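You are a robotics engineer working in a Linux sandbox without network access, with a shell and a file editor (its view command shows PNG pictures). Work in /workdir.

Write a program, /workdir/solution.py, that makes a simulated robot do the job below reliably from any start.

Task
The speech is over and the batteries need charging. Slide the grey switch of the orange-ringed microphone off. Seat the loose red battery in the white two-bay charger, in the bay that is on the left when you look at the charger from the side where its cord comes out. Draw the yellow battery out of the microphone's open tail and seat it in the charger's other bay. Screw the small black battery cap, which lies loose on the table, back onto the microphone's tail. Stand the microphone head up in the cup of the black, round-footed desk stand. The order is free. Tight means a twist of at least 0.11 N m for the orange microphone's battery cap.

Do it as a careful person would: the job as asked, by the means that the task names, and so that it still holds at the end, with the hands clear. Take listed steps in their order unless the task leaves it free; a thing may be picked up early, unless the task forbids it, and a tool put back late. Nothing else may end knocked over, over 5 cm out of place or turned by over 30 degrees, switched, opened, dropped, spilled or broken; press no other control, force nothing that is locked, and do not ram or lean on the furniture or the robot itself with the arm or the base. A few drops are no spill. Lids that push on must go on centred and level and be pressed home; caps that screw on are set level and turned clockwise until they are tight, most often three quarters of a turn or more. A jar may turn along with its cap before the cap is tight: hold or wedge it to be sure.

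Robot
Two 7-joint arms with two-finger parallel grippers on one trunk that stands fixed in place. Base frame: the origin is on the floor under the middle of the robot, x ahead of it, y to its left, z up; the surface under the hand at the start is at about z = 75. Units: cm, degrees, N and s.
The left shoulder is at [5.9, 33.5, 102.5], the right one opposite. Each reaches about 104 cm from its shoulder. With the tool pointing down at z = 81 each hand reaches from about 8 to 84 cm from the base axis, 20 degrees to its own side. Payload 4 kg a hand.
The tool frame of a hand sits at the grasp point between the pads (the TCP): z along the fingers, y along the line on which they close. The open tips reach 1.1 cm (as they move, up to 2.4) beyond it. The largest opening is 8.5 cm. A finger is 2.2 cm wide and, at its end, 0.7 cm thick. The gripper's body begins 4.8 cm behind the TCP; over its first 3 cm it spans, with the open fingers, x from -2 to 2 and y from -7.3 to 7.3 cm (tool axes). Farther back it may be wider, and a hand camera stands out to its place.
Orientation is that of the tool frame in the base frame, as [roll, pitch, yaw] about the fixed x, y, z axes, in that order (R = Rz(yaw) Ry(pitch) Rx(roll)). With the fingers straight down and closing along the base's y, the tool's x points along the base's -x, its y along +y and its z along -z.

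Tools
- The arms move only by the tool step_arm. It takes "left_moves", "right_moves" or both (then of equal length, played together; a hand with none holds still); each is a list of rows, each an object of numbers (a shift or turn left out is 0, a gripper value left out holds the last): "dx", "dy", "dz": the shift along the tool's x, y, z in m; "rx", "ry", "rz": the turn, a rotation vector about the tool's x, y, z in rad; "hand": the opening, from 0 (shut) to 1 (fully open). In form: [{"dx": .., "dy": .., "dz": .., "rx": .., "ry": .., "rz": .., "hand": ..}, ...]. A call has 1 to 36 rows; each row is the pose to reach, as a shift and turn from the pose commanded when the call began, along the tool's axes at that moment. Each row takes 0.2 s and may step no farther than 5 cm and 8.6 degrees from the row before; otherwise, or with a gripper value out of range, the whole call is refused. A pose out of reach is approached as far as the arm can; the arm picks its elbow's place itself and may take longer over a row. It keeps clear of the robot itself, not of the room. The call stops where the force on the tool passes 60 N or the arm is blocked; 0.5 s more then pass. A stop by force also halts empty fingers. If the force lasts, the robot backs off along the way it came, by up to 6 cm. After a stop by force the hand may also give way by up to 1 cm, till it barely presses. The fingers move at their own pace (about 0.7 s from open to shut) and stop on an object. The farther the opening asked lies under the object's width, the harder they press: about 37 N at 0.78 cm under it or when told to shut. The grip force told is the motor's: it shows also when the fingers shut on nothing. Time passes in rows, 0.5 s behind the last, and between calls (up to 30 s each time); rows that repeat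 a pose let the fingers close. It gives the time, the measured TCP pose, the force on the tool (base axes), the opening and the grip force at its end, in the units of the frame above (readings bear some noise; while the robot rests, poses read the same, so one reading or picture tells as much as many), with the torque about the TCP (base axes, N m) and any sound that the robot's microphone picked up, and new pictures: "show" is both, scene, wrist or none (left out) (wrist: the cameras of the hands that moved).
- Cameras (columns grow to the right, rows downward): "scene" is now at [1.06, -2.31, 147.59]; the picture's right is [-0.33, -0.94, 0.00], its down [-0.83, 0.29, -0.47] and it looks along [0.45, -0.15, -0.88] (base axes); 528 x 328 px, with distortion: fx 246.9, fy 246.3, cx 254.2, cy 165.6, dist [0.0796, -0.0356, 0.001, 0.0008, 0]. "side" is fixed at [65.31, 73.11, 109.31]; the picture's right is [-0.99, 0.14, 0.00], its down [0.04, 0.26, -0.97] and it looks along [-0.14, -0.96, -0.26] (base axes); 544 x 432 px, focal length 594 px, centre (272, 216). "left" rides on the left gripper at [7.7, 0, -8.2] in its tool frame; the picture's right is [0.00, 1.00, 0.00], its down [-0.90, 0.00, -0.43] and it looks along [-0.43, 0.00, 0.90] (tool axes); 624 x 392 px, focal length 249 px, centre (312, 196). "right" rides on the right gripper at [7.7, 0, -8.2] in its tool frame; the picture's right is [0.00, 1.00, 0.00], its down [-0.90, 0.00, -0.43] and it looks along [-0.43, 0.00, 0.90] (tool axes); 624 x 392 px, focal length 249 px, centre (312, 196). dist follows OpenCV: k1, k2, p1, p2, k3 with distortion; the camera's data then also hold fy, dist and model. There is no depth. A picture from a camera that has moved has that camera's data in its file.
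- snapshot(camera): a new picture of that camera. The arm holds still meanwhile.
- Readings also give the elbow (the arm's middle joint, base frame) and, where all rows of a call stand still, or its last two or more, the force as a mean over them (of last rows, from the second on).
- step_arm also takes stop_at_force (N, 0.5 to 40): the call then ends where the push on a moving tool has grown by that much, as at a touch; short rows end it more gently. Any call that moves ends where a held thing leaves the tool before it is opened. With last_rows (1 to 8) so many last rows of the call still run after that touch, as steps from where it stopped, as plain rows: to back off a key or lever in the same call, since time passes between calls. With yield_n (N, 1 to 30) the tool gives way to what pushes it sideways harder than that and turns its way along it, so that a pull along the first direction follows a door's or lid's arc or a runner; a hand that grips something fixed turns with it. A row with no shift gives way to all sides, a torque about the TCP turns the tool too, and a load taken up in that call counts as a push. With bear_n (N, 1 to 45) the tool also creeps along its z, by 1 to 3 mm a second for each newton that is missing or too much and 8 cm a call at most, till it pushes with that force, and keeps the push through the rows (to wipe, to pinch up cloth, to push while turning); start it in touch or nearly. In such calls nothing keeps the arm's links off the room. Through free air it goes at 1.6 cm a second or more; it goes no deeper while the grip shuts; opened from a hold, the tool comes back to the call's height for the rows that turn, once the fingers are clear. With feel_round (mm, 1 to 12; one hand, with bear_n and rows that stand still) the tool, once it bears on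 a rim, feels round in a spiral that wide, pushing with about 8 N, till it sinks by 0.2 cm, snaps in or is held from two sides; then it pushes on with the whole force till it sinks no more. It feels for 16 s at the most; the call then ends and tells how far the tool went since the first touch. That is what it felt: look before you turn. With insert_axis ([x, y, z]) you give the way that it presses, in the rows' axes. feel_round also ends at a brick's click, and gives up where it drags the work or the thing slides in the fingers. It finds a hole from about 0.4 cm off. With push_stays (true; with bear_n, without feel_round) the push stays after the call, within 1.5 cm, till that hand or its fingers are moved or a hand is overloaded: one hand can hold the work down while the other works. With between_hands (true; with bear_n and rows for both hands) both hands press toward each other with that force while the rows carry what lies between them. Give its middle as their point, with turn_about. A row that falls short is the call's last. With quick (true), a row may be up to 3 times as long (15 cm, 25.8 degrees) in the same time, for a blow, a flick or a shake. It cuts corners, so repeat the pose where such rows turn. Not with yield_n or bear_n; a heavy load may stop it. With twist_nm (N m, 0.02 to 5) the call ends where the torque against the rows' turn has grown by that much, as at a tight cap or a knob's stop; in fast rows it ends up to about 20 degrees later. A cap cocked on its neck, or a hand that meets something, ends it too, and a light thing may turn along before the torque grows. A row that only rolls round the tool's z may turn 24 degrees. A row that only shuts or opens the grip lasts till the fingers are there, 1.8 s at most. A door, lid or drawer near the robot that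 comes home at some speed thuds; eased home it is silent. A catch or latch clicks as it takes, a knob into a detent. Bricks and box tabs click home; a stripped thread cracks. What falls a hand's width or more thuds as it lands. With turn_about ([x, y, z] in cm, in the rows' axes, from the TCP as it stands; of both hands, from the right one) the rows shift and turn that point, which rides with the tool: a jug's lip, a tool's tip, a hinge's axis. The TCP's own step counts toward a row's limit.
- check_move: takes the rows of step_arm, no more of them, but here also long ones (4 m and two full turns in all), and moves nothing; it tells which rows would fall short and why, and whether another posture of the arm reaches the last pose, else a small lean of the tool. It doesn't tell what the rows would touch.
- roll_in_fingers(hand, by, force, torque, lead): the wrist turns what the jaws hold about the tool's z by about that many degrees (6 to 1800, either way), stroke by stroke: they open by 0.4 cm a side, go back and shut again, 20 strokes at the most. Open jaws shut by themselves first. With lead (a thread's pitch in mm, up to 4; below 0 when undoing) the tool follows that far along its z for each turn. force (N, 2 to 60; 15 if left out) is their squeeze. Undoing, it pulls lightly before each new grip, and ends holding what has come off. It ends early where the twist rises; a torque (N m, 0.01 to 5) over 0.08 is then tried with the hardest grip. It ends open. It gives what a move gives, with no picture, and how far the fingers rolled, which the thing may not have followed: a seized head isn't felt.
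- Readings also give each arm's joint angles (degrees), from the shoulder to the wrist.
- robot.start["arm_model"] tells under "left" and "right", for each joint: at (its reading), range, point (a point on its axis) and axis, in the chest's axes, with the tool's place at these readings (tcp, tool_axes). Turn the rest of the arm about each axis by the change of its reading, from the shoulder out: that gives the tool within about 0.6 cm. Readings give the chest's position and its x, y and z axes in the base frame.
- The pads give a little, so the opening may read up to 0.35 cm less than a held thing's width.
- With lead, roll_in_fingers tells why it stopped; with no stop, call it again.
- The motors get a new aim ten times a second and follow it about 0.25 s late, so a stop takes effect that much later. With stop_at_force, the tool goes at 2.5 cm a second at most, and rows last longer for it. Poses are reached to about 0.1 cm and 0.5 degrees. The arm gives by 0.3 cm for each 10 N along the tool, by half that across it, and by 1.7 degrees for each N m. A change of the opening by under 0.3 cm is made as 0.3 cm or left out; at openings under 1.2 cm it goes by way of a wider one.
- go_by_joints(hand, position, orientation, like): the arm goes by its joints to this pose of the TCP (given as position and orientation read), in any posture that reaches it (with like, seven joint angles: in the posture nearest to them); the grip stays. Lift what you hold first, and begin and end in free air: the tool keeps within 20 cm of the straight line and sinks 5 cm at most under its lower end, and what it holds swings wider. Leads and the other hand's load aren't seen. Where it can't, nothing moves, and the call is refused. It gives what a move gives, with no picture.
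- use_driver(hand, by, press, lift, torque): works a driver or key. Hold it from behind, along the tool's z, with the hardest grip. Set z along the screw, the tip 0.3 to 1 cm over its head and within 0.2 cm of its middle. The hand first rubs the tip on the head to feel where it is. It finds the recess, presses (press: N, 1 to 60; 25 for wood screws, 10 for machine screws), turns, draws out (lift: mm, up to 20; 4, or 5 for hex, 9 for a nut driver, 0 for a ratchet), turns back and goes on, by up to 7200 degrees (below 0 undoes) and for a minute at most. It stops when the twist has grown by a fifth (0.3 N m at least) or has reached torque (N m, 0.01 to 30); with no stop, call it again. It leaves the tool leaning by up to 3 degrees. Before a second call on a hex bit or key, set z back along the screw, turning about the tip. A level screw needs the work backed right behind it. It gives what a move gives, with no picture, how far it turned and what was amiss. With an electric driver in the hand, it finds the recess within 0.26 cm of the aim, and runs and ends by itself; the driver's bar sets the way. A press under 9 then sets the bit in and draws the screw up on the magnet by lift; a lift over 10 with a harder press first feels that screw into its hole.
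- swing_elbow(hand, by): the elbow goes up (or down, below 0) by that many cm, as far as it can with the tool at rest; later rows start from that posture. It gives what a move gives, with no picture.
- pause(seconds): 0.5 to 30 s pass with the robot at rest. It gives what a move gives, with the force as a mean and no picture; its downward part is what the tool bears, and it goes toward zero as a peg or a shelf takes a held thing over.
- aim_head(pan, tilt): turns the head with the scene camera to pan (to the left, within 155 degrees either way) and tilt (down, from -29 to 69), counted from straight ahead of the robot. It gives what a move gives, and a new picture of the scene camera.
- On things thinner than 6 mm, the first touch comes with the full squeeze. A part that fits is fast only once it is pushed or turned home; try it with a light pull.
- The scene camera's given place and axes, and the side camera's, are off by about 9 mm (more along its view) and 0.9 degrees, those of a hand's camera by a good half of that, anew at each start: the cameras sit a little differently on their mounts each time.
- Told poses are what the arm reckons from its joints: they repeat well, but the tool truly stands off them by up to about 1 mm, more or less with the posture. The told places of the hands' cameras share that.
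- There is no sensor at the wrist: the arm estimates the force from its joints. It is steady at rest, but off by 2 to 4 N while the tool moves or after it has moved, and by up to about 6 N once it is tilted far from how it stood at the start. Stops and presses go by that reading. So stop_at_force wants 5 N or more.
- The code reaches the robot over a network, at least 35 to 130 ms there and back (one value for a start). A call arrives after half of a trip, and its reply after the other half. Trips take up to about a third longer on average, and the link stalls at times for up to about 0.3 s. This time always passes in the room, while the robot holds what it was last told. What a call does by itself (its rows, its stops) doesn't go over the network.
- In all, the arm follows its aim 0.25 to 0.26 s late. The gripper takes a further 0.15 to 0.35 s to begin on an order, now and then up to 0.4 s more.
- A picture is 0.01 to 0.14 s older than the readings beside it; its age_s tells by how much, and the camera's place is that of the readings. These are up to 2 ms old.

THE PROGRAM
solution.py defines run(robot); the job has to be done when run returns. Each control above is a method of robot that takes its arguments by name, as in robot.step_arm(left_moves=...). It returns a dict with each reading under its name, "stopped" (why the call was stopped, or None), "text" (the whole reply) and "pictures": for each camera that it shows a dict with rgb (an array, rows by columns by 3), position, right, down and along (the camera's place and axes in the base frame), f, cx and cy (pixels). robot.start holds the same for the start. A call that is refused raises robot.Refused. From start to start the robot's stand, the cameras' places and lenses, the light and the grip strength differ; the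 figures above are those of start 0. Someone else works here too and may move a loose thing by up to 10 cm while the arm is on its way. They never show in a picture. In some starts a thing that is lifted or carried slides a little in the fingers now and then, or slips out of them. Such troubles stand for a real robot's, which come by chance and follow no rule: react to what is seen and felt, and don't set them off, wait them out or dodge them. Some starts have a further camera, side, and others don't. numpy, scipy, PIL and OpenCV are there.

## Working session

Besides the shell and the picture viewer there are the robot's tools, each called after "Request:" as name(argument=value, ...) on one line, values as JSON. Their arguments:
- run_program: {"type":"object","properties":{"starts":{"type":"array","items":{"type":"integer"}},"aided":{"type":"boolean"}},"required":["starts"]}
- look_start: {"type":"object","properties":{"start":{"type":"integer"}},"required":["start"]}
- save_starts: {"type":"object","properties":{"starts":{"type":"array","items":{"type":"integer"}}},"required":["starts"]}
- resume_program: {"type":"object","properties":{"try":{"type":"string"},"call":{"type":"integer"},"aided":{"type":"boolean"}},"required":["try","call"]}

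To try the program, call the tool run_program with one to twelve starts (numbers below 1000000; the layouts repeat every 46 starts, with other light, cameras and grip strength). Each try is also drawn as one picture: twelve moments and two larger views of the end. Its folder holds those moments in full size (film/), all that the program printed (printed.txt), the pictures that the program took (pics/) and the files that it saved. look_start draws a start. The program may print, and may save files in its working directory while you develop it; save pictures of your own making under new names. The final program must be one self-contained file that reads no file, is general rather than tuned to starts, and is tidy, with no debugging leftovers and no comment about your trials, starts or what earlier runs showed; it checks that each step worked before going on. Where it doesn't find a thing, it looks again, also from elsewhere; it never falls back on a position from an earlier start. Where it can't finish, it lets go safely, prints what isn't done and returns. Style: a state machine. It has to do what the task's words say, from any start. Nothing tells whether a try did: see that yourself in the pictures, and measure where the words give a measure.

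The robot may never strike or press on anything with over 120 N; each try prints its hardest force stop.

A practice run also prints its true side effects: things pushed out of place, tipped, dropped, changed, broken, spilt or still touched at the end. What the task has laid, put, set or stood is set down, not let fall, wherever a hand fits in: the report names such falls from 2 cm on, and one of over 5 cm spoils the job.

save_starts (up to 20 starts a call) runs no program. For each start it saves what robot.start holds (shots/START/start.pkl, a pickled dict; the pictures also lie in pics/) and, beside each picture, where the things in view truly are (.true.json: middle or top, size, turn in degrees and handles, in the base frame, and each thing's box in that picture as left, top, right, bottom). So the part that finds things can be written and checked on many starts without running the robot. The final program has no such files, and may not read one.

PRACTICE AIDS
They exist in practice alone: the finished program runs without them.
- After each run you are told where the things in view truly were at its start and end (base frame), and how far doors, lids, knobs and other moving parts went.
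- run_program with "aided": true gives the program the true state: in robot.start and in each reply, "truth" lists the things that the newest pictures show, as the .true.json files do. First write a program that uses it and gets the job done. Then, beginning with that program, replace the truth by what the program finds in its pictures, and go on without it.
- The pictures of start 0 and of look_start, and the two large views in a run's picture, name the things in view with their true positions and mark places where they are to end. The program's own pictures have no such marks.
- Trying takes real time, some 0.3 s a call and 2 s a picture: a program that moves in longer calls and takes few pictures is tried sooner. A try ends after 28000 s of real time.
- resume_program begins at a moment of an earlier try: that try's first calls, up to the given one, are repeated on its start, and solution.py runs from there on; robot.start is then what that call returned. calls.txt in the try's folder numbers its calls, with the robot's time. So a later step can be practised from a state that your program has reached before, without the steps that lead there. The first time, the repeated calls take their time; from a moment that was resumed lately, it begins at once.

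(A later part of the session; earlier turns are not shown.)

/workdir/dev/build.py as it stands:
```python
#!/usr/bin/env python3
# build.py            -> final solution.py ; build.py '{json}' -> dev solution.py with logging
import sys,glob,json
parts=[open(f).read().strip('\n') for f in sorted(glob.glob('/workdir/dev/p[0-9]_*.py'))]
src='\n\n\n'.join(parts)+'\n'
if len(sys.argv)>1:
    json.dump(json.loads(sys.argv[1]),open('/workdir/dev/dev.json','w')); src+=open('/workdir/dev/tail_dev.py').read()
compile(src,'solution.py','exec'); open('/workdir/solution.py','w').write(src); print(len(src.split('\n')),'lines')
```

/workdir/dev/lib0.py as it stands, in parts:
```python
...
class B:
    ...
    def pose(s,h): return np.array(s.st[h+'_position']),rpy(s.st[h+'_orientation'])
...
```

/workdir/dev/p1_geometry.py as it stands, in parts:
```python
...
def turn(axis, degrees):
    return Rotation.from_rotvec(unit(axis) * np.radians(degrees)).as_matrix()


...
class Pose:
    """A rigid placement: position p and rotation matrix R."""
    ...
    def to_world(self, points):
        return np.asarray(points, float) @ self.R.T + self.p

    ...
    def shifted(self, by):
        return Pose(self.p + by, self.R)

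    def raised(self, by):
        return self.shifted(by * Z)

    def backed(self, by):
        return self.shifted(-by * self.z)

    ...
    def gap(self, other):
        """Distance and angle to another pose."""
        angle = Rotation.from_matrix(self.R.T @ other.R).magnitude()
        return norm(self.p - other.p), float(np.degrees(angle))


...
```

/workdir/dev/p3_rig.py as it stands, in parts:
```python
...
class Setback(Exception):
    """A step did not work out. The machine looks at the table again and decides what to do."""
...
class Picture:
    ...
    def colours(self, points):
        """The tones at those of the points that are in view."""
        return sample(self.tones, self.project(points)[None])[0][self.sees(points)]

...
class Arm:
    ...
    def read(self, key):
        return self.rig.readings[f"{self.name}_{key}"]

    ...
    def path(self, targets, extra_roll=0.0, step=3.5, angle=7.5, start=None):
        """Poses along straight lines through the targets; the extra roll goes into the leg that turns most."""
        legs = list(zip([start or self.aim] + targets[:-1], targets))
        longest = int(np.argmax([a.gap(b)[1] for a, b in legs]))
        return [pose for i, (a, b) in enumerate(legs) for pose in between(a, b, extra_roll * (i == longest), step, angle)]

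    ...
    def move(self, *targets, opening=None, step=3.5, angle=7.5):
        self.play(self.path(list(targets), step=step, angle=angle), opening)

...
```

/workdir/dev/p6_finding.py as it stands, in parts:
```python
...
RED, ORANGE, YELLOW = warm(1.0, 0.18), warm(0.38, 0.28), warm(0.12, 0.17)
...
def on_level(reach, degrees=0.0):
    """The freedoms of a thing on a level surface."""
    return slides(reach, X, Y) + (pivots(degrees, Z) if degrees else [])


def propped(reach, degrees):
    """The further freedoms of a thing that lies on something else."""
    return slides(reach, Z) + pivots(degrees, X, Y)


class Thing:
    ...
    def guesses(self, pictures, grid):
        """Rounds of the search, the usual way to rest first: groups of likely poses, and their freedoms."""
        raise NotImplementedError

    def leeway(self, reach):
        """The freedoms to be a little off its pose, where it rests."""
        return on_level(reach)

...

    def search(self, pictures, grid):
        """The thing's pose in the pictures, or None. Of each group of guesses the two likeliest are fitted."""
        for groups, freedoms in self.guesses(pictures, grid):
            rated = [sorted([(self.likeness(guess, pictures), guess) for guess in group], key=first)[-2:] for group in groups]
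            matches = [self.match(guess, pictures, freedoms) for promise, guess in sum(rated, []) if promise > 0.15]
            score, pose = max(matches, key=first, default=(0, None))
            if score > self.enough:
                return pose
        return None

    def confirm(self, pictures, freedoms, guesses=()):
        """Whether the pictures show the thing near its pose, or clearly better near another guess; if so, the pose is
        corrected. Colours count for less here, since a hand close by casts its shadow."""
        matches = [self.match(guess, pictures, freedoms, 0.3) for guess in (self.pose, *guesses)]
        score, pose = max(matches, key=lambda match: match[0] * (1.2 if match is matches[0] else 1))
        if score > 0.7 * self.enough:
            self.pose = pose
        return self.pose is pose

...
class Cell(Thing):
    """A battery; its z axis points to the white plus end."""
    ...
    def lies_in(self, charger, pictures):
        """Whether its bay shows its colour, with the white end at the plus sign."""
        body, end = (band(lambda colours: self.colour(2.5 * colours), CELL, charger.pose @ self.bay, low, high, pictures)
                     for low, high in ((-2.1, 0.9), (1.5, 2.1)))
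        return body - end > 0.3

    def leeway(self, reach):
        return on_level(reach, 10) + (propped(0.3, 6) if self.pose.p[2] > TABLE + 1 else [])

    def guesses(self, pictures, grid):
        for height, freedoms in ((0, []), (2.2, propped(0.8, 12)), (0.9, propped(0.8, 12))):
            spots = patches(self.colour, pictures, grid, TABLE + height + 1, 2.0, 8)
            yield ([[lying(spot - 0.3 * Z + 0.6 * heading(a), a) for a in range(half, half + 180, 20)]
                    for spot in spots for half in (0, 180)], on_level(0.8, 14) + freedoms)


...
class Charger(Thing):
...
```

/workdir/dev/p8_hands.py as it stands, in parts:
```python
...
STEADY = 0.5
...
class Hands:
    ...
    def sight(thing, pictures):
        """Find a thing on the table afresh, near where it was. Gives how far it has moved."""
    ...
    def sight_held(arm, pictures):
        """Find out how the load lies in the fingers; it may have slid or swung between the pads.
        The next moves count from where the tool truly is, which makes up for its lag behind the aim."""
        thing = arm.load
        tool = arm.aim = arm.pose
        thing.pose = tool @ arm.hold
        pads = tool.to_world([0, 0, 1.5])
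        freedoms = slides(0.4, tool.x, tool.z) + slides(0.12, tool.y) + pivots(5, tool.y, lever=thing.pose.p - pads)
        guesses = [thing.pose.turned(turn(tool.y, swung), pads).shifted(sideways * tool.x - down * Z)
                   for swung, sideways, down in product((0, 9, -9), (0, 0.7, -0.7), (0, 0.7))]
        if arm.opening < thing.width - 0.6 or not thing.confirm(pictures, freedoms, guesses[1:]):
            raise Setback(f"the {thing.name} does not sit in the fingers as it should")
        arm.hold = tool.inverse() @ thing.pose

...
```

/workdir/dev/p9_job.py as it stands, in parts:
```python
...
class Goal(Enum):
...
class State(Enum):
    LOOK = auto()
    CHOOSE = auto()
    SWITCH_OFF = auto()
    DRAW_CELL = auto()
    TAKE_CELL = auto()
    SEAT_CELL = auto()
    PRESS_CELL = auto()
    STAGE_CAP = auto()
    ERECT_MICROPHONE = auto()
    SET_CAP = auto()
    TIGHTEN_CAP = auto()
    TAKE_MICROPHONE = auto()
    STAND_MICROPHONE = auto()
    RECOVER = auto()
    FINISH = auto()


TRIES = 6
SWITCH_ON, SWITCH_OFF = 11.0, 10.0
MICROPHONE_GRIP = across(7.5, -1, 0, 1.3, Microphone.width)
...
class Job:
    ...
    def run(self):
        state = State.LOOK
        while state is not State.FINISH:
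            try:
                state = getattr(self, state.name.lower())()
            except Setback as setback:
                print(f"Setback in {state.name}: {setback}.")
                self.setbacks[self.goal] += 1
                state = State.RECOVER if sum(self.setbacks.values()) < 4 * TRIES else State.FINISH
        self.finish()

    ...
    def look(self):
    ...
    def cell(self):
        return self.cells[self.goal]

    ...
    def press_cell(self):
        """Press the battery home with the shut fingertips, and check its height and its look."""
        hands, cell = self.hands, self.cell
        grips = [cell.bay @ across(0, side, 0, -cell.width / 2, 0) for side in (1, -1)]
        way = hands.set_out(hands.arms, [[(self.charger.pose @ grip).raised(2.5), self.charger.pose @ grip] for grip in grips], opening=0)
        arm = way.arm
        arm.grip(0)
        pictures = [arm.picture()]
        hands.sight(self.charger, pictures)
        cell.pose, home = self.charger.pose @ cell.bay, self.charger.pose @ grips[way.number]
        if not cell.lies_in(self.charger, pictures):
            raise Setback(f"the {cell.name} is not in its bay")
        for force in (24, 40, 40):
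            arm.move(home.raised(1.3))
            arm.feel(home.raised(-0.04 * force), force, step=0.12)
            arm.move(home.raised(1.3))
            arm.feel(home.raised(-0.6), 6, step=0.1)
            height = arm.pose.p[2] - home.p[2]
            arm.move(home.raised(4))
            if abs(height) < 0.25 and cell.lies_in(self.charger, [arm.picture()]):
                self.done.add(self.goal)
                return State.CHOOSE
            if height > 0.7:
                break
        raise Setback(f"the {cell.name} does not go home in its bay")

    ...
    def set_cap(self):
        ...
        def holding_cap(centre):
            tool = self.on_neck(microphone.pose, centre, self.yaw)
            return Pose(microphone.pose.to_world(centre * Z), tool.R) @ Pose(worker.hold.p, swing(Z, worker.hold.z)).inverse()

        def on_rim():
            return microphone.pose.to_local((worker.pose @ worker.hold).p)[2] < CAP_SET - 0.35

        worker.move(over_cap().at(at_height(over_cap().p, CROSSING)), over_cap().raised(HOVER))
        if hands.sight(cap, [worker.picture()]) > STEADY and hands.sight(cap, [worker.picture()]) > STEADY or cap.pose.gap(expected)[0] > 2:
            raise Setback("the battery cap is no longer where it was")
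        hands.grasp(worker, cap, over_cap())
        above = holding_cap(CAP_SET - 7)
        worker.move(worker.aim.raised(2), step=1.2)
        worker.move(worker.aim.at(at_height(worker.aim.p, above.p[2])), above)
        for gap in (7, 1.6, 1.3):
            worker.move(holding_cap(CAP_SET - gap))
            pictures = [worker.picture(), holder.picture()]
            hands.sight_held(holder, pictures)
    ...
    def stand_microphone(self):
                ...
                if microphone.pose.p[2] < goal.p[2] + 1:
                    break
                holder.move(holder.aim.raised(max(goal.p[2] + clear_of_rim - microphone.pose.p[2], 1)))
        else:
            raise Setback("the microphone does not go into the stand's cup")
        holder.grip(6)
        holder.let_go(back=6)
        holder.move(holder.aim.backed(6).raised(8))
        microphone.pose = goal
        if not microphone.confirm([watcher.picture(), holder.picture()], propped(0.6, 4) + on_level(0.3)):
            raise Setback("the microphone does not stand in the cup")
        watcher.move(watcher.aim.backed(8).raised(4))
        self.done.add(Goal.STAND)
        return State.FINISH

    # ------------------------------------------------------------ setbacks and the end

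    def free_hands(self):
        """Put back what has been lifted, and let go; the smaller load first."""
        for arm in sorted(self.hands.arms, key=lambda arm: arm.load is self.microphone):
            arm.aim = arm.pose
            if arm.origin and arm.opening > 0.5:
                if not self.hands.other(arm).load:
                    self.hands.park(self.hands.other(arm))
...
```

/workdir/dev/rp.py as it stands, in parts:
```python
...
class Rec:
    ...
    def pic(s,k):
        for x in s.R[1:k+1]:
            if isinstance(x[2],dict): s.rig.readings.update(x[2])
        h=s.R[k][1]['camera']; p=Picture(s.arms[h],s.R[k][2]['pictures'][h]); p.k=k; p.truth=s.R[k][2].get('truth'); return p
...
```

View /workdir/out/a.png

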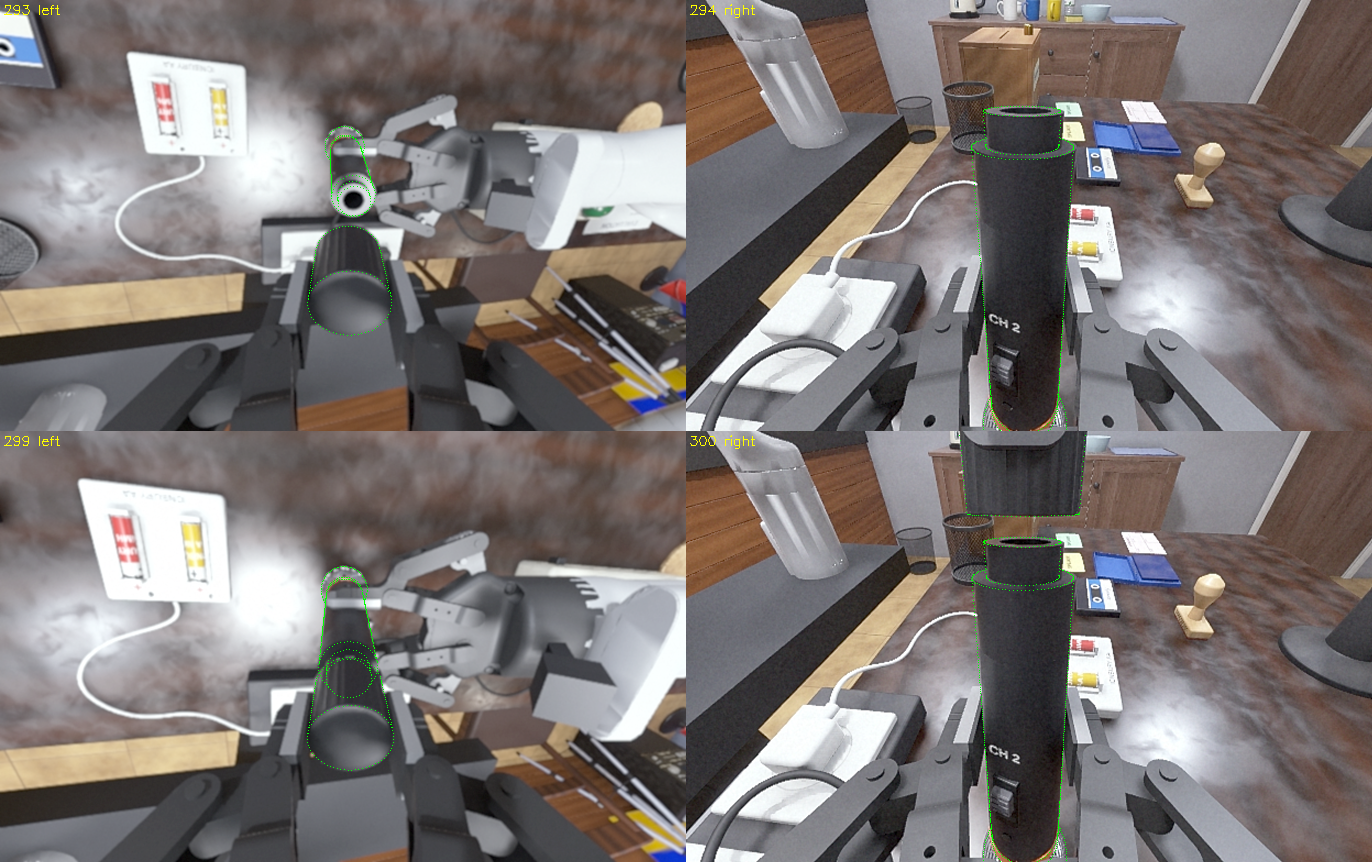

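```bash
cd /workdir/dev; python3 - <<'E'
import re
def sub(f,a,b):
    s=open(f).read(); assert s.count(a)==1,(f,a,s.count(a)); open(f,'w').write(s.replace(a,b))
sub('p6_finding.py','def confirm(self, pictures, freedoms, guesses=()):','def confirm(self, pictures, freedoms, guesses=(), demand=0.7):')
sub('p6_finding.py','if score > 0.7 * self.enough:','if score > demand * self.enough:')
sub('p8_hands.py','not thing.confirm(pictures, freedoms, guesses[1:]):','not thing.confirm(pictures, freedoms, guesses[1:], 0.5):')
sub('p6_finding.py','''    def search(self, pictures, grid):
        found = super()''','''    def charges(self, cell, picture):
        """Whether one of the two lamps of the battery's bay is lit."""
        lamps = np.array([lamp for lamp in self.shape.MARKS[:4] if lamp[1] * cell.bay.p[1] > 0])
        lamps, plain = (picture.colours(self.pose.to_world(points))[:, 1] for points in (lamps, lamps * [1, 0, 1]))
        return len(lamps) < 2 or len(plain) < 2 or lamps.max() > 0.65 * plain.mean()

    def search(self, pictures, grid):
        found = super()''')
sub('p9_job.py','''            arm.move(home.raised(4))
            if abs(height) < 0.25 and cell.lies_in(self.charger, [arm.picture()]):
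''','''            arm.move(home.raised(2), home.raised(4).shifted(-3 * home.x))
            picture = arm.picture()
            if abs(height) < 0.25 and cell.lies_in(self.charger, [picture]) and self.charger.charges(cell, picture):
''')
sub('p9_job.py','and check its height and its look."""','and check its height, its look and its lamp."""')
sub('p9_job.py','''        if hands.sight(cap, [worker.picture()]) > STEADY and hands.sight(cap, [worker.picture()]) > STEADY or cap.pose.gap(expected)[0] > 2:
''','''        rests = any(hands.sight(cap, [worker.picture()]) < STEADY for _ in range(2))
        if not rests or cap.pose.gap(expected)[0] > 2:
''')
sub('p9_job.py','''            except Setback as setback:
                print(f"Setback in''','''            except MISHAPS as setback:
                print(f"Setback in''')
sub('p9_job.py','''            except Setback as setback:
                print(f"The hands''','''            except MISHAPS as setback:
                print(f"The hands''')
sub('p9_job.py','TRIES = 6\n','MISHAPS = (Setback, ArithmeticError, LookupError, ValueError, cv2.error)\nTRIES = 6\n')
sub('p9_job.py','''        microphone.pose = goal
        if not microphone.confirm([watcher.picture(), holder.picture()], propped(0.6, 4) + on_level(0.3)):
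            raise Setback("the microphone does not stand in the cup")
        watcher.move(watcher.aim.backed(8).raised(4))
        self.done.add(Goal.STAND)
        return State.FINISH
''','''        microphone.pose = goal
        return State.CHECK_STAND

    def check_stand(self):
        """Look at the microphone in the cup while the hands draw away from it."""
        for _ in range(3):
            pictures = [arm.picture() for arm in self.hands.arms]
            stands = self.microphone.confirm(pictures, propped(0.6, 4) + on_level(0.3))
            for arm in self.hands.arms:
                arm.run(arm.path([arm.aim.backed(4).raised(2)]))
            if stands:
                self.done.add(Goal.STAND)
                return State.FINISH
        raise Setback("the microphone does not stand in the cup")
''')
sub('p9_job.py','    STAND_MICROPHONE = auto()\n','    STAND_MICROPHONE = auto()\n    CHECK_STAND = auto()\n')
E
cat > /tmp/l.py <<'E'
exec(open('/workdir/dev/rp.py').read())
for run,ks in (('023_start4',(73,79,140,146)),('026_start9',(69,78,84,135,152)),('022_start0',(69,78,84,140,146))):
    r=Rec(run)
    for k in ks:
        p=r.pic(k); ch=[t for t in p.truth if t['name']=='cell charger'][0]
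        c=Charger(); c.pose=Pose([*ch['centre'][:2],75],turn(Z,ch['yaw']+90)); c.confirm([p],c.leeway(.5))
        print(run,k,[c.charges(Cell('',RED,s),p) for s in (-1,1)],[t['centre'] for t in p.truth if 'recharg' in t['name']])
E
python3 /tmp/l.py
```

```text
023_start4 73 [np.False_, np.False_] [[48.1, 11.7, 78.0], [64.5, -7.0, 76.4]]
023_start4 79 [np.True_, np.False_] [[48.1, 11.6, 77.5], [64.5, -7.0, 76.4]]
023_start4 140 [np.True_, np.False_] [[48.1, 11.6, 77.5], [48.1, 6.3, 78.1]]
023_start4 146 [np.True_, np.True_] [[48.1, 11.6, 77.5], [48.1, 6.2, 77.5]]
026_start9 69 [np.False_, np.False_] [[48.0, 11.7, 79.7], [65.4, -7.0, 76.4]]
026_start9 78 [np.False_, np.False_] [[48.0, 11.7, 77.9], [65.4, -7.0, 76.4]]
026_start9 84 [np.True_, np.False_] [[48.1, 11.7, 77.5], [65.4, -7.0, 76.4]]
026_start9 135 [np.True_, np.True_] [[48.1, 11.7, 77.5], [48.0, 6.3, 78.1]]
026_start9 152 [np.True_, np.True_] [[48.1, 11.6, 77.5], [48.0, 6.2, 77.5]]
022_start0 69 [np.False_, np.False_] [[43.1, 11.7, 79.5], [60.5, -6.9, 76.4]]
022_start0 78 [np.False_, np.False_] [[43.1, 11.6, 77.9], [60.5, -6.9, 76.4]]
022_start0 84 [np.True_, np.False_] [[43.1, 11.6, 77.5], [60.5, -6.9, 76.4]]
022_start0 140 [np.True_, np.False_] [[42.9, 11.7, 77.5], [42.9, 6.3, 78.0]]
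022_start0 146 [np.True_, np.True_] [[42.9, 11.7, 77.5], [42.9, 6.3, 77.5]]
```

```bash
cd /workdir/dev; ./build.py '{"setbacks":5,"truth":["cell","battery cap","orange-ringed","desk stand"]}'
```

```text
1956 lines
```

Request:
run_program(starts=[11,12,13,14,15,17,18,19], aided=true)

```text
start 11: the program ran to its end; ended at 495 s after 246 calls; force stops 0; side effects: charger is still touched; picture: runs/031_start11/film.png
truly, at the start (base frame, cm): orange microphone switch middle [65.0, -21.9, 79.3], slid to 1.0 (shut 0.0, open 1.0); rechargeable cell middle [60.4, 2.5, 75.7], turned -170.0 degrees; right charger bay top [48.0, 6.7, 76.8], turned 90.0 degrees; rechargeable cell middle [65.0, -12.0, 76.6], turned -90.0 degrees; left charger bay top [48.0, 1.3, 76.8], turned 90.0 degrees; orange-ringed microphone middle [65.0, -21.3, 77.1], turned -90.0 degrees; cup of the desk stand top [82.0, 10.0, 77.0], turned 180.0 degrees; timer plug middle [30.0, -20.0, 79.2], turned 180.0 degrees; cell charger middle [48.0, 4.0, 76.5], turned 90.0 degrees; reset key middle [46.0, -41.2, 80.8], slid to -0.0 (shut 0.0, open 0.2); charger cord middle [33.2, 6.3, 76.5]; timer cord middle [34.0, -29.9, 76.5]; charger plug middle [30.0, -10.0, 79.2], turned 180.0 degrees; applause cassette middle [53.2, 21.0, 75.6], turned -90.0 degrees; start and stop key middle [46.0, -45.8, 80.8], slid to -0.0 (shut 0.0, open 0.2); pen pot middle [32.0, 27.0, 79.9], turned 180.0 degrees
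truly, at the end (base frame, cm): orange microphone switch middle [66.6, -20.9, 79.0], slid to -0.0 (shut 0.0, open 1.0); rechargeable cell middle [54.6, 9.1, 75.7], turned 13.0 degrees; right charger bay top [48.0, 6.7, 76.8], turned 90.0 degrees; rechargeable cell middle [65.5, -11.9, 76.4], turned -172.0 degrees; left charger bay top [48.0, 1.3, 76.8], turned 90.0 degrees; orange-ringed microphone middle [65.7, -21.3, 77.1], turned -171.0 degrees; cup of the desk stand top [82.0, 10.0, 77.0], turned 180.0 degrees; cell charger middle [48.0, 4.0, 76.5], turned 90.0 degrees; applause cassette middle [53.2, 21.0, 75.6], turned -90.0 degrees; rubber stamp middle [66.0, 15.0, 78.8], turned -90.0 degrees; charger cord middle [33.2, 6.3, 76.5]; ink pad lid middle [57.4, 32.0, 75.5], turned to 175.0 degrees (shut 0.0, open 175.0); ink pad middle [64.6, 32.0, 75.7], turned 180.0 degrees; orange microphone's battery cap middle [75.0, -7.0, 76.8], turned 180.0 degrees; voting card middle [49.0, 35.0, 75.2], its own corners [[52.0, 30.9, 75.0], [51.5, 39.4, 75.0], [46.0, 39.0, 75.0], [46.6, 30.6, 75.0]], 100% lying open; microphone desk stand middle [82.0, 10.0, 79.7], turned 180.0 degrees
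truly, parts that move: orange microphone switch slides from 0 (shut) to 10 (open) mm: 10 at the start, -0 to 10 on the way, -0 at the end; reset key slides from 0 (shut) to 2 (open) mm: -0 at the start, -0 to -0 on the way, -0 at the end; start and stop key slides from 0 (shut) to 2 (open) mm: -0 at the start, -0 to -0 on the way, -0 at the end; timer power switch slides from 0 (shut) to 12 (open) mm: 0 at the start, 0 to 0 on the way, 0 at the end; speech length dial turns from 0 (shut) to 180 (open) degrees: 0 at the start, 0 to 0 on the way, 0 at the end; ink pad lid turns from 0 (shut) to 175 (open) degrees: 175 at the start, 175 to 175 on the way, 175 at the end; ballot box lid turns from 0 (shut) to 105 (open) degrees: -0 at the start, -0 to -0 on the way, -0 at the end
Setback in TAKE_CELL: the red battery is not where it was.
Setback in TAKE_CELL: the fingers met something before they were round the red battery.
Setback in TAKE_CELL: the fingers met something before they were round the red battery.
Setback in TAKE_CELL: the fingers met something before they were round the red battery.
Setback in TAKE_CELL: the fingers met something before they were round the red battery.
STOPPED at setback

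start 12: the program ran to its end; ended at 472 s after 233 calls; force stops 0; side effects: none; picture: runs/031_start12/film.png
truly, at the start (base frame, cm): orange microphone switch middle [70.0, -16.9, 79.3], slid to 1.0 (shut 0.0, open 1.0); rechargeable cell middle [65.4, 7.5, 75.7], turned -170.0 degrees; right charger bay top [53.0, 11.7, 76.8], turned 90.0 degrees; rechargeable cell middle [70.0, -7.0, 76.6], turned -90.0 degrees; left charger bay top [53.0, 6.3, 76.8], turned 90.0 degrees; orange-ringed microphone middle [70.0, -16.3, 77.1], turned -90.0 degrees; cup of the desk stand top [87.0, 15.0, 77.0], turned 180.0 degrees; reset key middle [51.0, -36.2, 80.8], slid to -0.0 (shut 0.0, open 0.2); start and stop key middle [51.0, -40.8, 80.8], slid to -0.0 (shut 0.0, open 0.2); timer plug middle [35.0, -15.0, 79.2], turned 180.0 degrees; timer cord middle [39.0, -24.9, 76.5]; charger plug middle [35.0, -5.0, 79.2], turned 180.0 degrees; speech timer middle [48.0, -46.0, 79.3], turned 90.0 degrees; charger cord middle [38.2, 11.3, 76.5]; speech length dial middle [51.0, -54.8, 81.4], turned to 0.0 degrees (shut 0.0, open 180.0); pen pot middle [37.0, 32.0, 79.9], turned 180.0 degrees
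truly, at the end (base frame, cm): orange microphone switch middle [85.4, 13.6, 89.6], slid to -0.0 (shut 0.0, open 1.0); rechargeable cell middle [53.7, 11.6, 77.5], turned 91.0 degrees; right charger bay top [53.6, 11.6, 76.8], turned 90.0 degrees; rechargeable cell middle [53.7, 6.1, 77.5], turned 89.0 degrees; left charger bay top [53.6, 6.2, 76.8], turned 90.0 degrees; orange-ringed microphone middle [87.1, 14.9, 89.8], turned 39.0 degrees; cup of the desk stand top [87.0, 15.0, 77.0], turned 180.0 degrees; rubber stamp middle [71.0, 20.0, 78.8], turned -90.0 degrees; orange microphone's battery cap middle [87.1, 14.9, 78.8], turned -25.0 degrees; ink pad middle [69.6, 37.0, 75.7], turned 180.0 degrees; microphone desk stand middle [87.0, 15.0, 79.8], turned 180.0 degrees; ink pad lid middle [62.4, 37.0, 75.5], turned to 175.0 degrees (shut 0.0, open 175.0); applause cassette middle [58.2, 26.0, 75.6], turned -90.0 degrees; cell charger middle [53.6, 8.9, 76.5], turned 90.0 degrees; attendance card middle [71.0, 53.0, 75.0], turned 90.0 degrees; voting card middle [54.0, 40.0, 75.2], its own corners [[57.1, 35.9, 75.0], [56.5, 44.4, 75.0], [51.0, 44.0, 75.0], [51.6, 35.6, 75.0]], 100% lying open
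truly, parts that move: orange microphone switch slides from 0 (shut) to 10 (open) mm: 10 at the start, -0 to 10 on the way, -0 at the end; reset key slides from 0 (shut) to 2 (open) mm: -0 at the start, -0 to -0 on the way, -0 at the end; start and stop key slides from 0 (shut) to 2 (open) mm: -0 at the start, -0 to -0 on the way, -0 at the end; speech length dial turns from 0 (shut) to 180 (open) degrees: 0 at the start, 0 to 0 on the way, 0 at the end; ink pad lid turns from 0 (shut) to 175 (open) degrees: 175 at the start, 175 to 175 on the way, 175 at the end; ballot box lid turns from 0 (shut) to 105 (open) degrees: -0 at the start, -0 to -0 on the way, -0 at the end; timer power switch slides from 0 (shut) to 12 (open) mm: 0 at the start, 0 to 0 on the way, 0 at the end

start 13: the program ran to its end; ended at 470 s after 233 calls; force stops 0; side effects: none; picture: runs/031_start13/film.png
truly, at the start (base frame, cm): orange microphone switch middle [65.0, -11.9, 79.3], slid to 1.0 (shut 0.0, open 1.0); rechargeable cell middle [60.4, 12.5, 75.7], turned -170.0 degrees; right charger bay top [48.0, 16.7, 76.8], turned 90.0 degrees; rechargeable cell middle [65.0, -2.0, 76.6], turned -90.0 degrees; left charger bay top [48.0, 11.3, 76.8], turned 90.0 degrees; orange-ringed microphone middle [65.0, -11.3, 77.1], turned -90.0 degrees; cup of the desk stand top [82.0, 20.0, 77.0], turned 180.0 degrees; cell charger middle [48.0, 14.0, 76.5], turned 90.0 degrees; reset key middle [46.0, -31.2, 80.8], slid to -0.0 (shut 0.0, open 0.2); charger cord middle [33.2, 16.3, 76.5]; timer plug middle [30.0, -10.0, 79.2], turned 180.0 degrees; charger plug middle [30.0, 0.0, 79.2], turned 180.0 degrees; timer cord middle [34.0, -19.9, 76.5]; start and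 stop key middle [46.0, -35.8, 80.8], slid to -0.0 (shut 0.0, open 0.2); timer power switch middle [50.9, -31.6, 77.5], slid to 0.0 (shut 0.0, open 1.2); applause cassette middle [53.2, 31.0, 75.6], turned -90.0 degrees
truly, at the end (base frame, cm): orange microphone switch middle [80.5, 18.6, 89.6], slid to -0.0 (shut 0.0, open 1.0); rechargeable cell middle [48.6, 16.5, 77.5], turned 91.0 degrees; right charger bay top [48.5, 16.6, 76.8], turned 90.0 degrees; rechargeable cell middle [48.6, 11.2, 77.5], turned 89.0 degrees; left charger bay top [48.6, 11.2, 76.8], turned 90.0 degrees; orange-ringed microphone middle [82.1, 20.0, 89.8], turned 42.0 degrees; cup of the desk stand top [82.0, 20.0, 77.0], turned 180.0 degrees; rubber stamp middle [66.0, 25.0, 78.8], turned -90.0 degrees; orange microphone's battery cap middle [82.1, 20.0, 78.8], turned -22.0 degrees; microphone desk stand middle [82.0, 20.0, 79.8], turned 180.0 degrees; ink pad middle [64.6, 42.0, 75.7], turned 180.0 degrees; ink pad lid middle [57.4, 42.0, 75.5], turned to 175.0 degrees (shut 0.0, open 175.0); applause cassette middle [53.2, 31.0, 75.6], turned -90.0 degrees; cell charger middle [48.5, 13.9, 76.5], turned 90.0 degrees; voting card middle [49.0, 45.0, 75.2], its own corners [[52.1, 40.9, 75.0], [51.5, 49.4, 75.0], [46.0, 49.0, 75.0], [46.6, 40.6, 75.0]], 100% lying open; attendance card middle [66.0, 58.0, 75.0], turned 90.0 degrees
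truly, parts that move: orange microphone switch slides from 0 (shut) to 10 (open) mm: 10 at the start, -0 to 10 on the way, -0 at the end; reset key slides from 0 (shut) to 2 (open) mm: -0 at the start, -0 to -0 on the way, -0 at the end; start and stop key slides from 0 (shut) to 2 (open) mm: -0 at the start, -0 to -0 on the way, -0 at the end; timer power switch slides from 0 (shut) to 12 (open) mm: 0 at the start, 0 to 0 on the way, 0 at the end; speech length dial turns from 0 (shut) to 180 (open) degrees: 0 at the start, 0 to 0 on the way, 0 at the end; ballot box lid turns from 0 (shut) to 105 (open) degrees: -0 at the start, -0 to -0 on the way, -0 at the end; ink pad lid turns from 0 (shut) to 175 (open) degrees: 175 at the start, 175 to 175 on the way, 175 at the end

start 14: the program ran to its end; ended at 457 s after 233 calls; force stops 0; side effects: none; picture: runs/031_start14/film.png
truly, at the start (base frame, cm): rechargeable cell middle [60.4, 7.5, 75.7], turned -170.0 degrees; right charger bay top [48.0, 11.7, 76.8], turned 90.0 degrees; rechargeable cell middle [65.0, -7.0, 76.6], turned -90.0 degrees; left charger bay top [48.0, 6.3, 76.8], turned 90.0 degrees; orange-ringed microphone middle [65.0, -16.2, 77.1], turned -90.0 degrees; cup of the desk stand top [82.0, 15.0, 77.0], turned 180.0 degrees; cell charger middle [48.0, 9.0, 76.5], turned 90.0 degrees; charger cord middle [33.2, 11.4, 76.5]; timer plug middle [30.0, -15.0, 79.2], turned 180.0 degrees; reset key middle [46.0, -36.2, 80.8], slid to -0.0 (shut 0.0, open 0.2); pen pot middle [32.0, 32.0, 79.9], turned 180.0 degrees; applause cassette middle [53.2, 26.0, 75.6], turned -90.0 degrees; charger plug middle [30.0, -5.0, 79.2], turned -180.0 degrees; timer cord middle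 [34.0, -24.9, 76.5]; start and stop key middle [46.0, -40.8, 80.8], slid to -0.0 (shut 0.0, open 0.2); rubber stamp middle [66.0, 20.0, 78.8], turned -90.0 degrees
truly, at the end (base frame, cm): orange microphone switch middle [80.4, 13.7, 89.6], slid to -0.0 (shut 0.0, open 1.0); rechargeable cell middle [48.6, 11.7, 77.5], turned 90.0 degrees; right charger bay top [48.5, 11.7, 76.8], turned 90.0 degrees; rechargeable cell middle [48.6, 6.2, 77.5], turned 90.0 degrees; left charger bay top [48.5, 6.3, 76.8], turned 90.0 degrees; orange-ringed microphone middle [82.1, 15.0, 89.8], turned 37.0 degrees; cup of the desk stand top [82.0, 15.0, 77.0], turned -180.0 degrees; rubber stamp middle [66.0, 20.0, 78.8], turned -90.0 degrees; orange microphone's battery cap middle [82.1, 15.0, 78.8], turned -29.0 degrees; microphone desk stand middle [82.0, 15.0, 79.8], turned -180.0 degrees; ink pad middle [64.6, 37.0, 75.7], turned -180.0 degrees; ink pad lid middle [57.4, 37.0, 75.5], turned to 175.0 degrees (shut 0.0, open 175.0); applause cassette middle [53.2, 26.0, 75.6], turned -90.0 degrees; cell charger middle [48.5, 9.0, 76.5], turned 90.0 degrees; attendance card middle [66.0, 53.0, 75.0], turned 90.0 degrees; voting card middle [49.0, 40.0, 75.2], its own corners [[52.0, 36.0, 75.0], [51.4, 44.4, 75.0], [46.0, 44.0, 75.0], [46.6, 35.6, 75.0]], 100% lying open
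truly, parts that move: reset key slides from 0 (shut) to 2 (open) mm: -0 at the start, -0 to -0 on the way, -0 at the end; start and stop key slides from 0 (shut) to 2 (open) mm: -0 at the start, -0 to -0 on the way, -0 at the end; speech length dial turns from 0 (shut) to 180 (open) degrees: 0 at the start, 0 to 0 on the way, 0 at the end; orange microphone switch slides from 0 (shut) to 10 (open) mm: 10 at the start, -0 to 10 on the way, -0 at the end; ink pad lid turns from 0 (shut) to 175 (open) degrees: 175 at the start, 175 to 175 on the way, 175 at the end; ballot box lid turns from 0 (shut) to 105 (open) degrees: -0 at the start, -0 to -0 on the way, -0 at the end; timer power switch slides from 0 (shut) to 12 (open) mm: 0 at the start, 0 to 0 on the way, 0 at the end

start 15: the program ran to its end; ended at 453 s after 233 calls; force stops 0; side effects: none; picture: runs/031_start15/film.png
truly, at the start (base frame, cm): orange microphone switch middle [60.0, -16.9, 79.3], slid to 1.0 (shut 0.0, open 1.0); rechargeable cell middle [55.4, 7.5, 75.7], turned -170.0 degrees; right charger bay top [43.0, 11.7, 76.8], turned 90.0 degrees; rechargeable cell middle [60.0, -7.0, 76.6], turned -90.0 degrees; left charger bay top [43.0, 6.3, 76.8], turned 90.0 degrees; orange-ringed microphone middle [60.0, -16.3, 77.1], turned -90.0 degrees; cup of the desk stand top [77.0, 15.0, 77.0], turned 180.0 degrees; reset key middle [41.0, -36.2, 80.8], slid to -0.0 (shut 0.0, open 0.2); timer power switch middle [45.9, -36.6, 77.5], slid to 0.0 (shut 0.0, open 1.2); start and stop key middle [41.0, -40.8, 80.8], slid to -0.0 (shut 0.0, open 0.2); timer cord middle [29.0, -24.9, 76.5]; timer plug middle [25.0, -15.0, 79.2], turned 180.0 degrees; cell charger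 middle [43.0, 9.0, 76.5], turned 90.0 degrees; speech timer middle [38.0, -46.0, 79.3], turned 90.0 degrees; rubber stamp middle [61.0, 20.0, 78.8], turned -90.0 degrees; applause cassette middle [48.2, 26.0, 75.6], turned -90.0 degrees
truly, at the end (base frame, cm): orange microphone switch middle [75.3, 13.6, 89.6], slid to -0.0 (shut 0.0, open 1.0); rechargeable cell middle [43.7, 11.6, 77.5], turned 92.0 degrees; right charger bay top [43.6, 11.7, 76.8], turned 90.0 degrees; rechargeable cell middle [43.7, 6.2, 77.5], turned 89.0 degrees; left charger bay top [43.6, 6.3, 76.8], turned 90.0 degrees; orange-ringed microphone middle [77.0, 14.9, 89.9], turned 38.0 degrees; cup of the desk stand top [77.0, 15.0, 77.0], turned 180.0 degrees; rubber stamp middle [61.0, 20.0, 78.8], turned -90.0 degrees; orange microphone's battery cap middle [77.0, 14.9, 78.8], turned -27.0 degrees; microphone desk stand middle [77.0, 15.0, 79.8], turned 180.0 degrees; ink pad middle [59.6, 37.0, 75.7], turned 180.0 degrees; ink pad lid middle [52.4, 37.0, 75.5], turned to 175.0 degrees (shut 0.0, open 175.0); applause cassette middle [48.2, 26.0, 75.6], turned -90.0 degrees; cell charger middle [43.6, 9.0, 76.5], turned 90.0 degrees; voting card middle [44.0, 40.0, 75.2], its own corners [[47.1, 35.9, 75.0], [46.5, 44.4, 75.0], [41.0, 44.0, 75.0], [41.6, 35.6, 75.0]], 100% lying open; attendance card middle [61.0, 53.0, 75.0], turned 90.0 degrees
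truly, parts that move: orange microphone switch slides from 0 (shut) to 10 (open) mm: 10 at the start, -0 to 10 on the way, -0 at the end; reset key slides from 0 (shut) to 2 (open) mm: -0 at the start, -0 to -0 on the way, -0 at the end; timer power switch slides from 0 (shut) to 12 (open) mm: 0 at the start, 0 to 0 on the way, 0 at the end; start and stop key slides from 0 (shut) to 2 (open) mm: -0 at the start, -0 to -0 on the way, -0 at the end; speech length dial turns from 0 (shut) to 180 (open) degrees: 0 at the start, 0 to 0 on the way, 0 at the end; ink pad lid turns from 0 (shut) to 175 (open) degrees: 175 at the start, 175 to 175 on the way, 175 at the end; ballot box lid turns from 0 (shut) to 105 (open) degrees: -0 at the start, -0 to -0 on the way, -0 at the end

start 17: the program ran to its end; ended at 448 s after 233 calls; force stops 0; side effects: none; picture: runs/031_start17/film.png
truly, at the start (base frame, cm): orange microphone switch middle [70.0, -16.9, 79.3], slid to 1.0 (shut 0.0, open 1.0); rechargeable cell middle [65.4, 7.5, 75.7], turned -170.0 degrees; right charger bay top [53.0, 11.7, 76.8], turned 90.0 degrees; rechargeable cell middle [70.0, -7.0, 76.6], turned -90.0 degrees; left charger bay top [53.0, 6.3, 76.8], turned 90.0 degrees; orange-ringed microphone middle [70.0, -16.3, 77.1], turned -90.0 degrees; cup of the desk stand top [87.0, 15.0, 77.0], turned 180.0 degrees; pen pot middle [37.0, 32.0, 79.9], turned 180.0 degrees; charger cord middle [38.2, 11.3, 76.5]; timer plug middle [35.0, -15.0, 79.2], turned 180.0 degrees; cell charger middle [53.0, 9.0, 76.5], turned 90.0 degrees; reset key middle [51.0, -36.2, 80.8], slid to -0.0 (shut 0.0, open 0.2); timer cord middle [39.0, -24.9, 76.5]; ballot box lid middle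 [40.1, 50.0, 89.5], turned to -0.0 degrees (shut 0.0, open 105.0); charger plug middle [35.0, -5.0, 79.2], turned 180.0 degrees; applause cassette middle [58.2, 26.0, 75.6], turned -90.0 degrees
truly, at the end (base frame, cm): orange microphone switch middle [85.4, 13.9, 89.6], slid to -0.0 (shut 0.0, open 1.0); rechargeable cell middle [53.6, 11.5, 77.5], turned 91.0 degrees; right charger bay top [53.5, 11.6, 76.8], turned 90.0 degrees; rechargeable cell middle [53.6, 6.1, 77.5], turned 89.0 degrees; left charger bay top [53.6, 6.2, 76.8], turned 90.0 degrees; orange-ringed microphone middle [87.1, 15.2, 89.8], turned 38.0 degrees; cup of the desk stand top [87.0, 15.0, 77.0], turned 180.0 degrees; rubber stamp middle [71.0, 20.0, 78.8], turned -90.0 degrees; orange microphone's battery cap middle [87.1, 15.2, 78.8], turned -24.0 degrees; microphone desk stand middle [87.0, 15.0, 79.7], turned 180.0 degrees; ink pad middle [69.6, 37.0, 75.7], turned 180.0 degrees; ink pad lid middle [62.4, 37.0, 75.5], turned to 175.0 degrees (shut 0.0, open 175.0); applause cassette middle [58.2, 26.0, 75.6], turned -90.0 degrees; cell charger middle [53.6, 8.9, 76.5], turned 90.0 degrees; attendance card middle [71.0, 53.0, 75.0], turned 90.0 degrees; voting card middle [54.0, 40.0, 75.2], its own corners [[57.1, 35.9, 75.0], [56.5, 44.4, 75.0], [51.0, 44.0, 75.0], [51.6, 35.6, 75.0]], 100% lying open
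truly, parts that move: orange microphone switch slides from 0 (shut) to 10 (open) mm: 10 at the start, -0 to 10 on the way, -0 at the end; reset key slides from 0 (shut) to 2 (open) mm: -0 at the start, -0 to -0 on the way, -0 at the end; ballot box lid turns from 0 (shut) to 105 (open) degrees: -0 at the start, -0 to -0 on the way, -0 at the end; start and stop key slides from 0 (shut) to 2 (open) mm: -0 at the start, -0 to -0 on the way, -0 at the end; speech length dial turns from 0 (shut) to 180 (open) degrees: 0 at the start, 0 to 0 on the way, 0 at the end; timer power switch slides from 0 (shut) to 12 (open) mm: 0 at the start, 0 to 0 on the way, 0 at the end; ink pad lid turns from 0 (shut) to 175 (open) degrees: 175 at the start, 175 to 175 on the way, 175 at the end

start 18: the program ran to its end; ended at 455 s after 233 calls; force stops 0; side effects: none; picture: runs/031_start18/film.png
truly, at the start (base frame, cm): orange microphone switch middle [65.0, -11.9, 79.3], slid to 1.0 (shut 0.0, open 1.0); rechargeable cell middle [60.4, 12.5, 75.7], turned -170.0 degrees; right charger bay top [48.0, 16.7, 76.8], turned 90.0 degrees; rechargeable cell middle [65.0, -2.0, 76.6], turned -90.0 degrees; left charger bay top [48.0, 11.3, 76.8], turned 90.0 degrees; orange-ringed microphone middle [65.0, -11.3, 77.1], turned -90.0 degrees; cup of the desk stand top [82.0, 20.0, 77.0], turned 180.0 degrees; applause cassette middle [53.2, 31.0, 75.6], turned -90.0 degrees; cell charger middle [48.0, 14.0, 76.5], turned 90.0 degrees; rubber stamp middle [66.0, 25.0, 78.8], turned -90.0 degrees; pen pot middle [32.0, 37.0, 79.9], turned 180.0 degrees; charger cord middle [33.2, 16.3, 76.5]; reset key middle [46.0, -31.2, 80.8], slid to -0.0 (shut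 0.0, open 0.2); timer plug middle [30.0, -10.0, 79.2], turned 180.0 degrees; ink pad lid middle [57.4, 42.0, 75.5], turned to 175.0 degrees (shut 0.0, open 175.0); voting card middle [49.0, 45.0, 75.2], its own corners [[52.1, 40.9, 75.0], [51.5, 49.4, 75.0], [46.0, 49.0, 75.0], [46.6, 40.6, 75.0]], 100% lying open
truly, at the end (base frame, cm): orange microphone switch middle [82.1, 17.9, 89.6], slid to -0.0 (shut 0.0, open 1.0); rechargeable cell middle [48.8, 16.6, 77.5], turned 92.0 degrees; right charger bay top [48.8, 16.7, 76.8], turned 90.0 degrees; rechargeable cell middle [48.9, 11.2, 77.5], turned -91.0 degrees; left charger bay top [48.8, 11.3, 76.8], turned 90.0 degrees; orange-ringed microphone middle [82.0, 20.1, 89.9], turned 92.0 degrees; cup of the desk stand top [82.0, 20.0, 77.0], turned 180.0 degrees; rubber stamp middle [66.0, 25.0, 78.8], turned -90.0 degrees; orange microphone's battery cap middle [82.0, 20.1, 78.8], turned -19.0 degrees; microphone desk stand middle [82.0, 20.0, 79.8], turned 180.0 degrees; ink pad middle [64.6, 42.0, 75.7], turned 180.0 degrees; ink pad lid middle [57.4, 42.0, 75.5], turned to 175.0 degrees (shut 0.0, open 175.0); applause cassette middle [53.2, 31.0, 75.6], turned -90.0 degrees; cell charger middle [48.8, 14.0, 76.5], turned 90.0 degrees; voting card middle [49.0, 45.0, 75.2], its own corners [[52.1, 40.9, 75.0], [51.5, 49.4, 75.0], [46.0, 49.0, 75.0], [46.6, 40.6, 75.0]], 100% lying open; attendance card middle [66.0, 58.0, 75.0], turned 90.0 degrees
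truly, parts that move: orange microphone switch slides from 0 (shut) to 10 (open) mm: 10 at the start, -0 to 10 on the way, -0 at the end; reset key slides from 0 (shut) to 2 (open) mm: -0 at the start, -0 to -0 on the way, -0 at the end; ink pad lid turns from 0 (shut) to 175 (open) degrees: 175 at the start, 175 to 175 on the way, 175 at the end; start and stop key slides from 0 (shut) to 2 (open) mm: -0 at the start, -0 to -0 on the way, -0 at the end; speech length dial turns from 0 (shut) to 180 (open) degrees: 0 at the start, 0 to 0 on the way, 0 at the end; timer power switch slides from 0 (shut) to 12 (open) mm: 0 at the start, 0 to 0 on the way, 0 at the end; ballot box lid turns from 0 (shut) to 105 (open) degrees: -0 at the start, -0 to -0 on the way, -0 at the end

start 19: the program ran to its end; ended at 522 s after 270 calls; force stops 0; side effects: none; picture: runs/031_start19/film.png
truly, at the start (base frame, cm): orange microphone switch middle [65.0, -16.9, 79.3], slid to 1.0 (shut 0.0, open 1.0); rechargeable cell middle [60.4, 7.5, 75.7], turned -170.0 degrees; right charger bay top [48.0, 11.7, 76.8], turned 90.0 degrees; rechargeable cell middle [65.0, -7.0, 76.6], turned -90.0 degrees; left charger bay top [48.0, 6.3, 76.8], turned 90.0 degrees; orange-ringed microphone middle [65.0, -16.3, 77.1], turned -90.0 degrees; cup of the desk stand top [82.0, 15.0, 77.0], turned 180.0 degrees; timer plug middle [30.0, -15.0, 79.2], turned 180.0 degrees; reset key middle [46.0, -36.2, 80.8], slid to -0.0 (shut 0.0, open 0.2); timer cord middle [34.0, -24.9, 76.5]; charger plug middle [30.0, -5.0, 79.2], turned 180.0 degrees; start and stop key middle [46.0, -40.8, 80.8], slid to -0.0 (shut 0.0, open 0.2); timer power switch middle [50.9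, -36.6, 77.5], slid to 0.0 (shut 0.0, open 1.2); charger cord middle [33.2, 11.3, 76.5]; cell charger middle [48.0, 9.0, 76.5], turned 90.0 degrees; speech timer middle [43.0, -46.0, 79.3], turned 90.0 degrees
truly, at the end (base frame, cm): orange microphone switch middle [80.4, 13.7, 89.6], slid to -0.0 (shut 0.0, open 1.0); rechargeable cell middle [48.5, 11.5, 77.5], turned 91.0 degrees; right charger bay top [48.5, 11.7, 76.8], turned 90.0 degrees; rechargeable cell middle [48.5, 6.1, 77.5], turned 89.0 degrees; left charger bay top [48.5, 6.3, 76.8], turned 90.0 degrees; orange-ringed microphone middle [82.0, 15.1, 89.8], turned 42.0 degrees; cup of the desk stand top [82.0, 15.0, 77.0], turned 180.0 degrees; rubber stamp middle [66.0, 20.0, 78.8], turned -90.0 degrees; orange microphone's battery cap middle [82.0, 15.1, 78.8], turned -22.0 degrees; microphone desk stand middle [82.0, 15.0, 79.8], turned 180.0 degrees; ink pad middle [64.6, 37.0, 75.7], turned 180.0 degrees; ink pad lid middle [57.4, 37.0, 75.5], turned to 175.0 degrees (shut 0.0, open 175.0); applause cassette middle [53.2, 26.0, 75.6], turned -90.0 degrees; cell charger middle [48.5, 9.0, 76.5], turned 90.0 degrees; attendance card middle [66.0, 53.0, 75.0], turned 90.0 degrees; voting card middle [49.0, 40.0, 75.2], its own corners [[52.1, 35.9, 75.0], [51.5, 44.4, 75.0], [46.0, 44.0, 75.0], [46.6, 35.6, 75.0]], 100% lying open
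truly, parts that move: orange microphone switch slides from 0 (shut) to 10 (open) mm: 10 at the start, -0 to 10 on the way, -0 at the end; reset key slides from 0 (shut) to 2 (open) mm: -0 at the start, -0 to -0 on the way, -0 at the end; start and stop key slides from 0 (shut) to 2 (open) mm: -0 at the start, -0 to -0 on the way, -0 at the end; timer power switch slides from 0 (shut) to 12 (open) mm: 0 at the start, 0 to 0 on the way, 0 at the end; speech length dial turns from 0 (shut) to 180 (open) degrees: 0 at the start, 0 to 0 on the way, 0 at the end; ink pad lid turns from 0 (shut) to 175 (open) degrees: 175 at the start, 175 to 175 on the way, 175 at the end; ballot box lid turns from 0 (shut) to 105 (open) degrees: -0 at the start, -0 to -0 on the way, -0 at the end
Setback in PRESS_CELL: the yellow battery is not in its bay.
```

```bash
cd /workdir/dev; ./st 031
```

```text
## 031_start11: 146 lines; look switch_off take recover look take recover look take recover look take recover look take recover look take 
   MOVED red battery 4.0
!!! SETBACK the red battery is not where it was
!!! SETBACK the fingers met something before they were round the red battery
!!! SETBACK the fingers met something before they were round the red battery
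!!! SETBACK the fingers met something before they were round the red battery
!!! SETBACK the fingers met something before they were round the red battery
!!! SETBACK the fingers met something before they were round the red battery

## 031_start12: 164 lines; look switch_off take seat press draw take seat press stage_cap erect set_cap tighten_cap stand check_stand 
 ROSE fingers rolled: 202.0 strokes: 3 ; ROSE fingers rolled: 2.0 strokes: 2 ;
## 031_start13: 164 lines; look switch_off take seat press draw take seat press stage_cap erect set_cap tighten_cap stand check_stand 
 ROSE fingers rolled: 202.0 strokes: 3 ; ROSE fingers rolled: 1.0 strokes: 2 ;
## 031_start14: 164 lines; look switch_off take seat press draw take seat press stage_cap erect set_cap tighten_cap stand check_stand 
 ROSE fingers rolled: 202.0 strokes: 3 ; ROSE fingers rolled: 2.0 strokes: 2 ;
## 031_start15: 164 lines; look switch_off take seat press draw take seat press stage_cap erect set_cap tighten_cap stand check_stand 
 ROSE fingers rolled: 202.0 strokes: 3 ; ROSE fingers rolled: 2.0 strokes: 2 ;
## 031_start17: 164 lines; look switch_off take seat press draw take seat press stage_cap erect set_cap tighten_cap stand check_stand 
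 ROSE fingers rolled: 201.0 strokes: 3 ; ROSE fingers rolled: 2.0 strokes: 2 ;
## 031_start18: 164 lines; look switch_off take seat press draw take seat press stage_cap erect set_cap tighten_cap stand check_stand 
 ROSE fingers rolled: 201.0 strokes: 3 ; ROSE fingers rolled: 2.0 strokes: 2 ;
## 031_start19: 185 lines; look switch_off take seat press draw take seat press recover look press stage_cap erect set_cap tighten_cap stand check_stand 
!!! SETBACK the yellow battery is not in its bay
 ROSE fingers rolled: 202.0 strokes: 3 ; ROSE fingers rolled: 2.0 strokes: 2 ;
```

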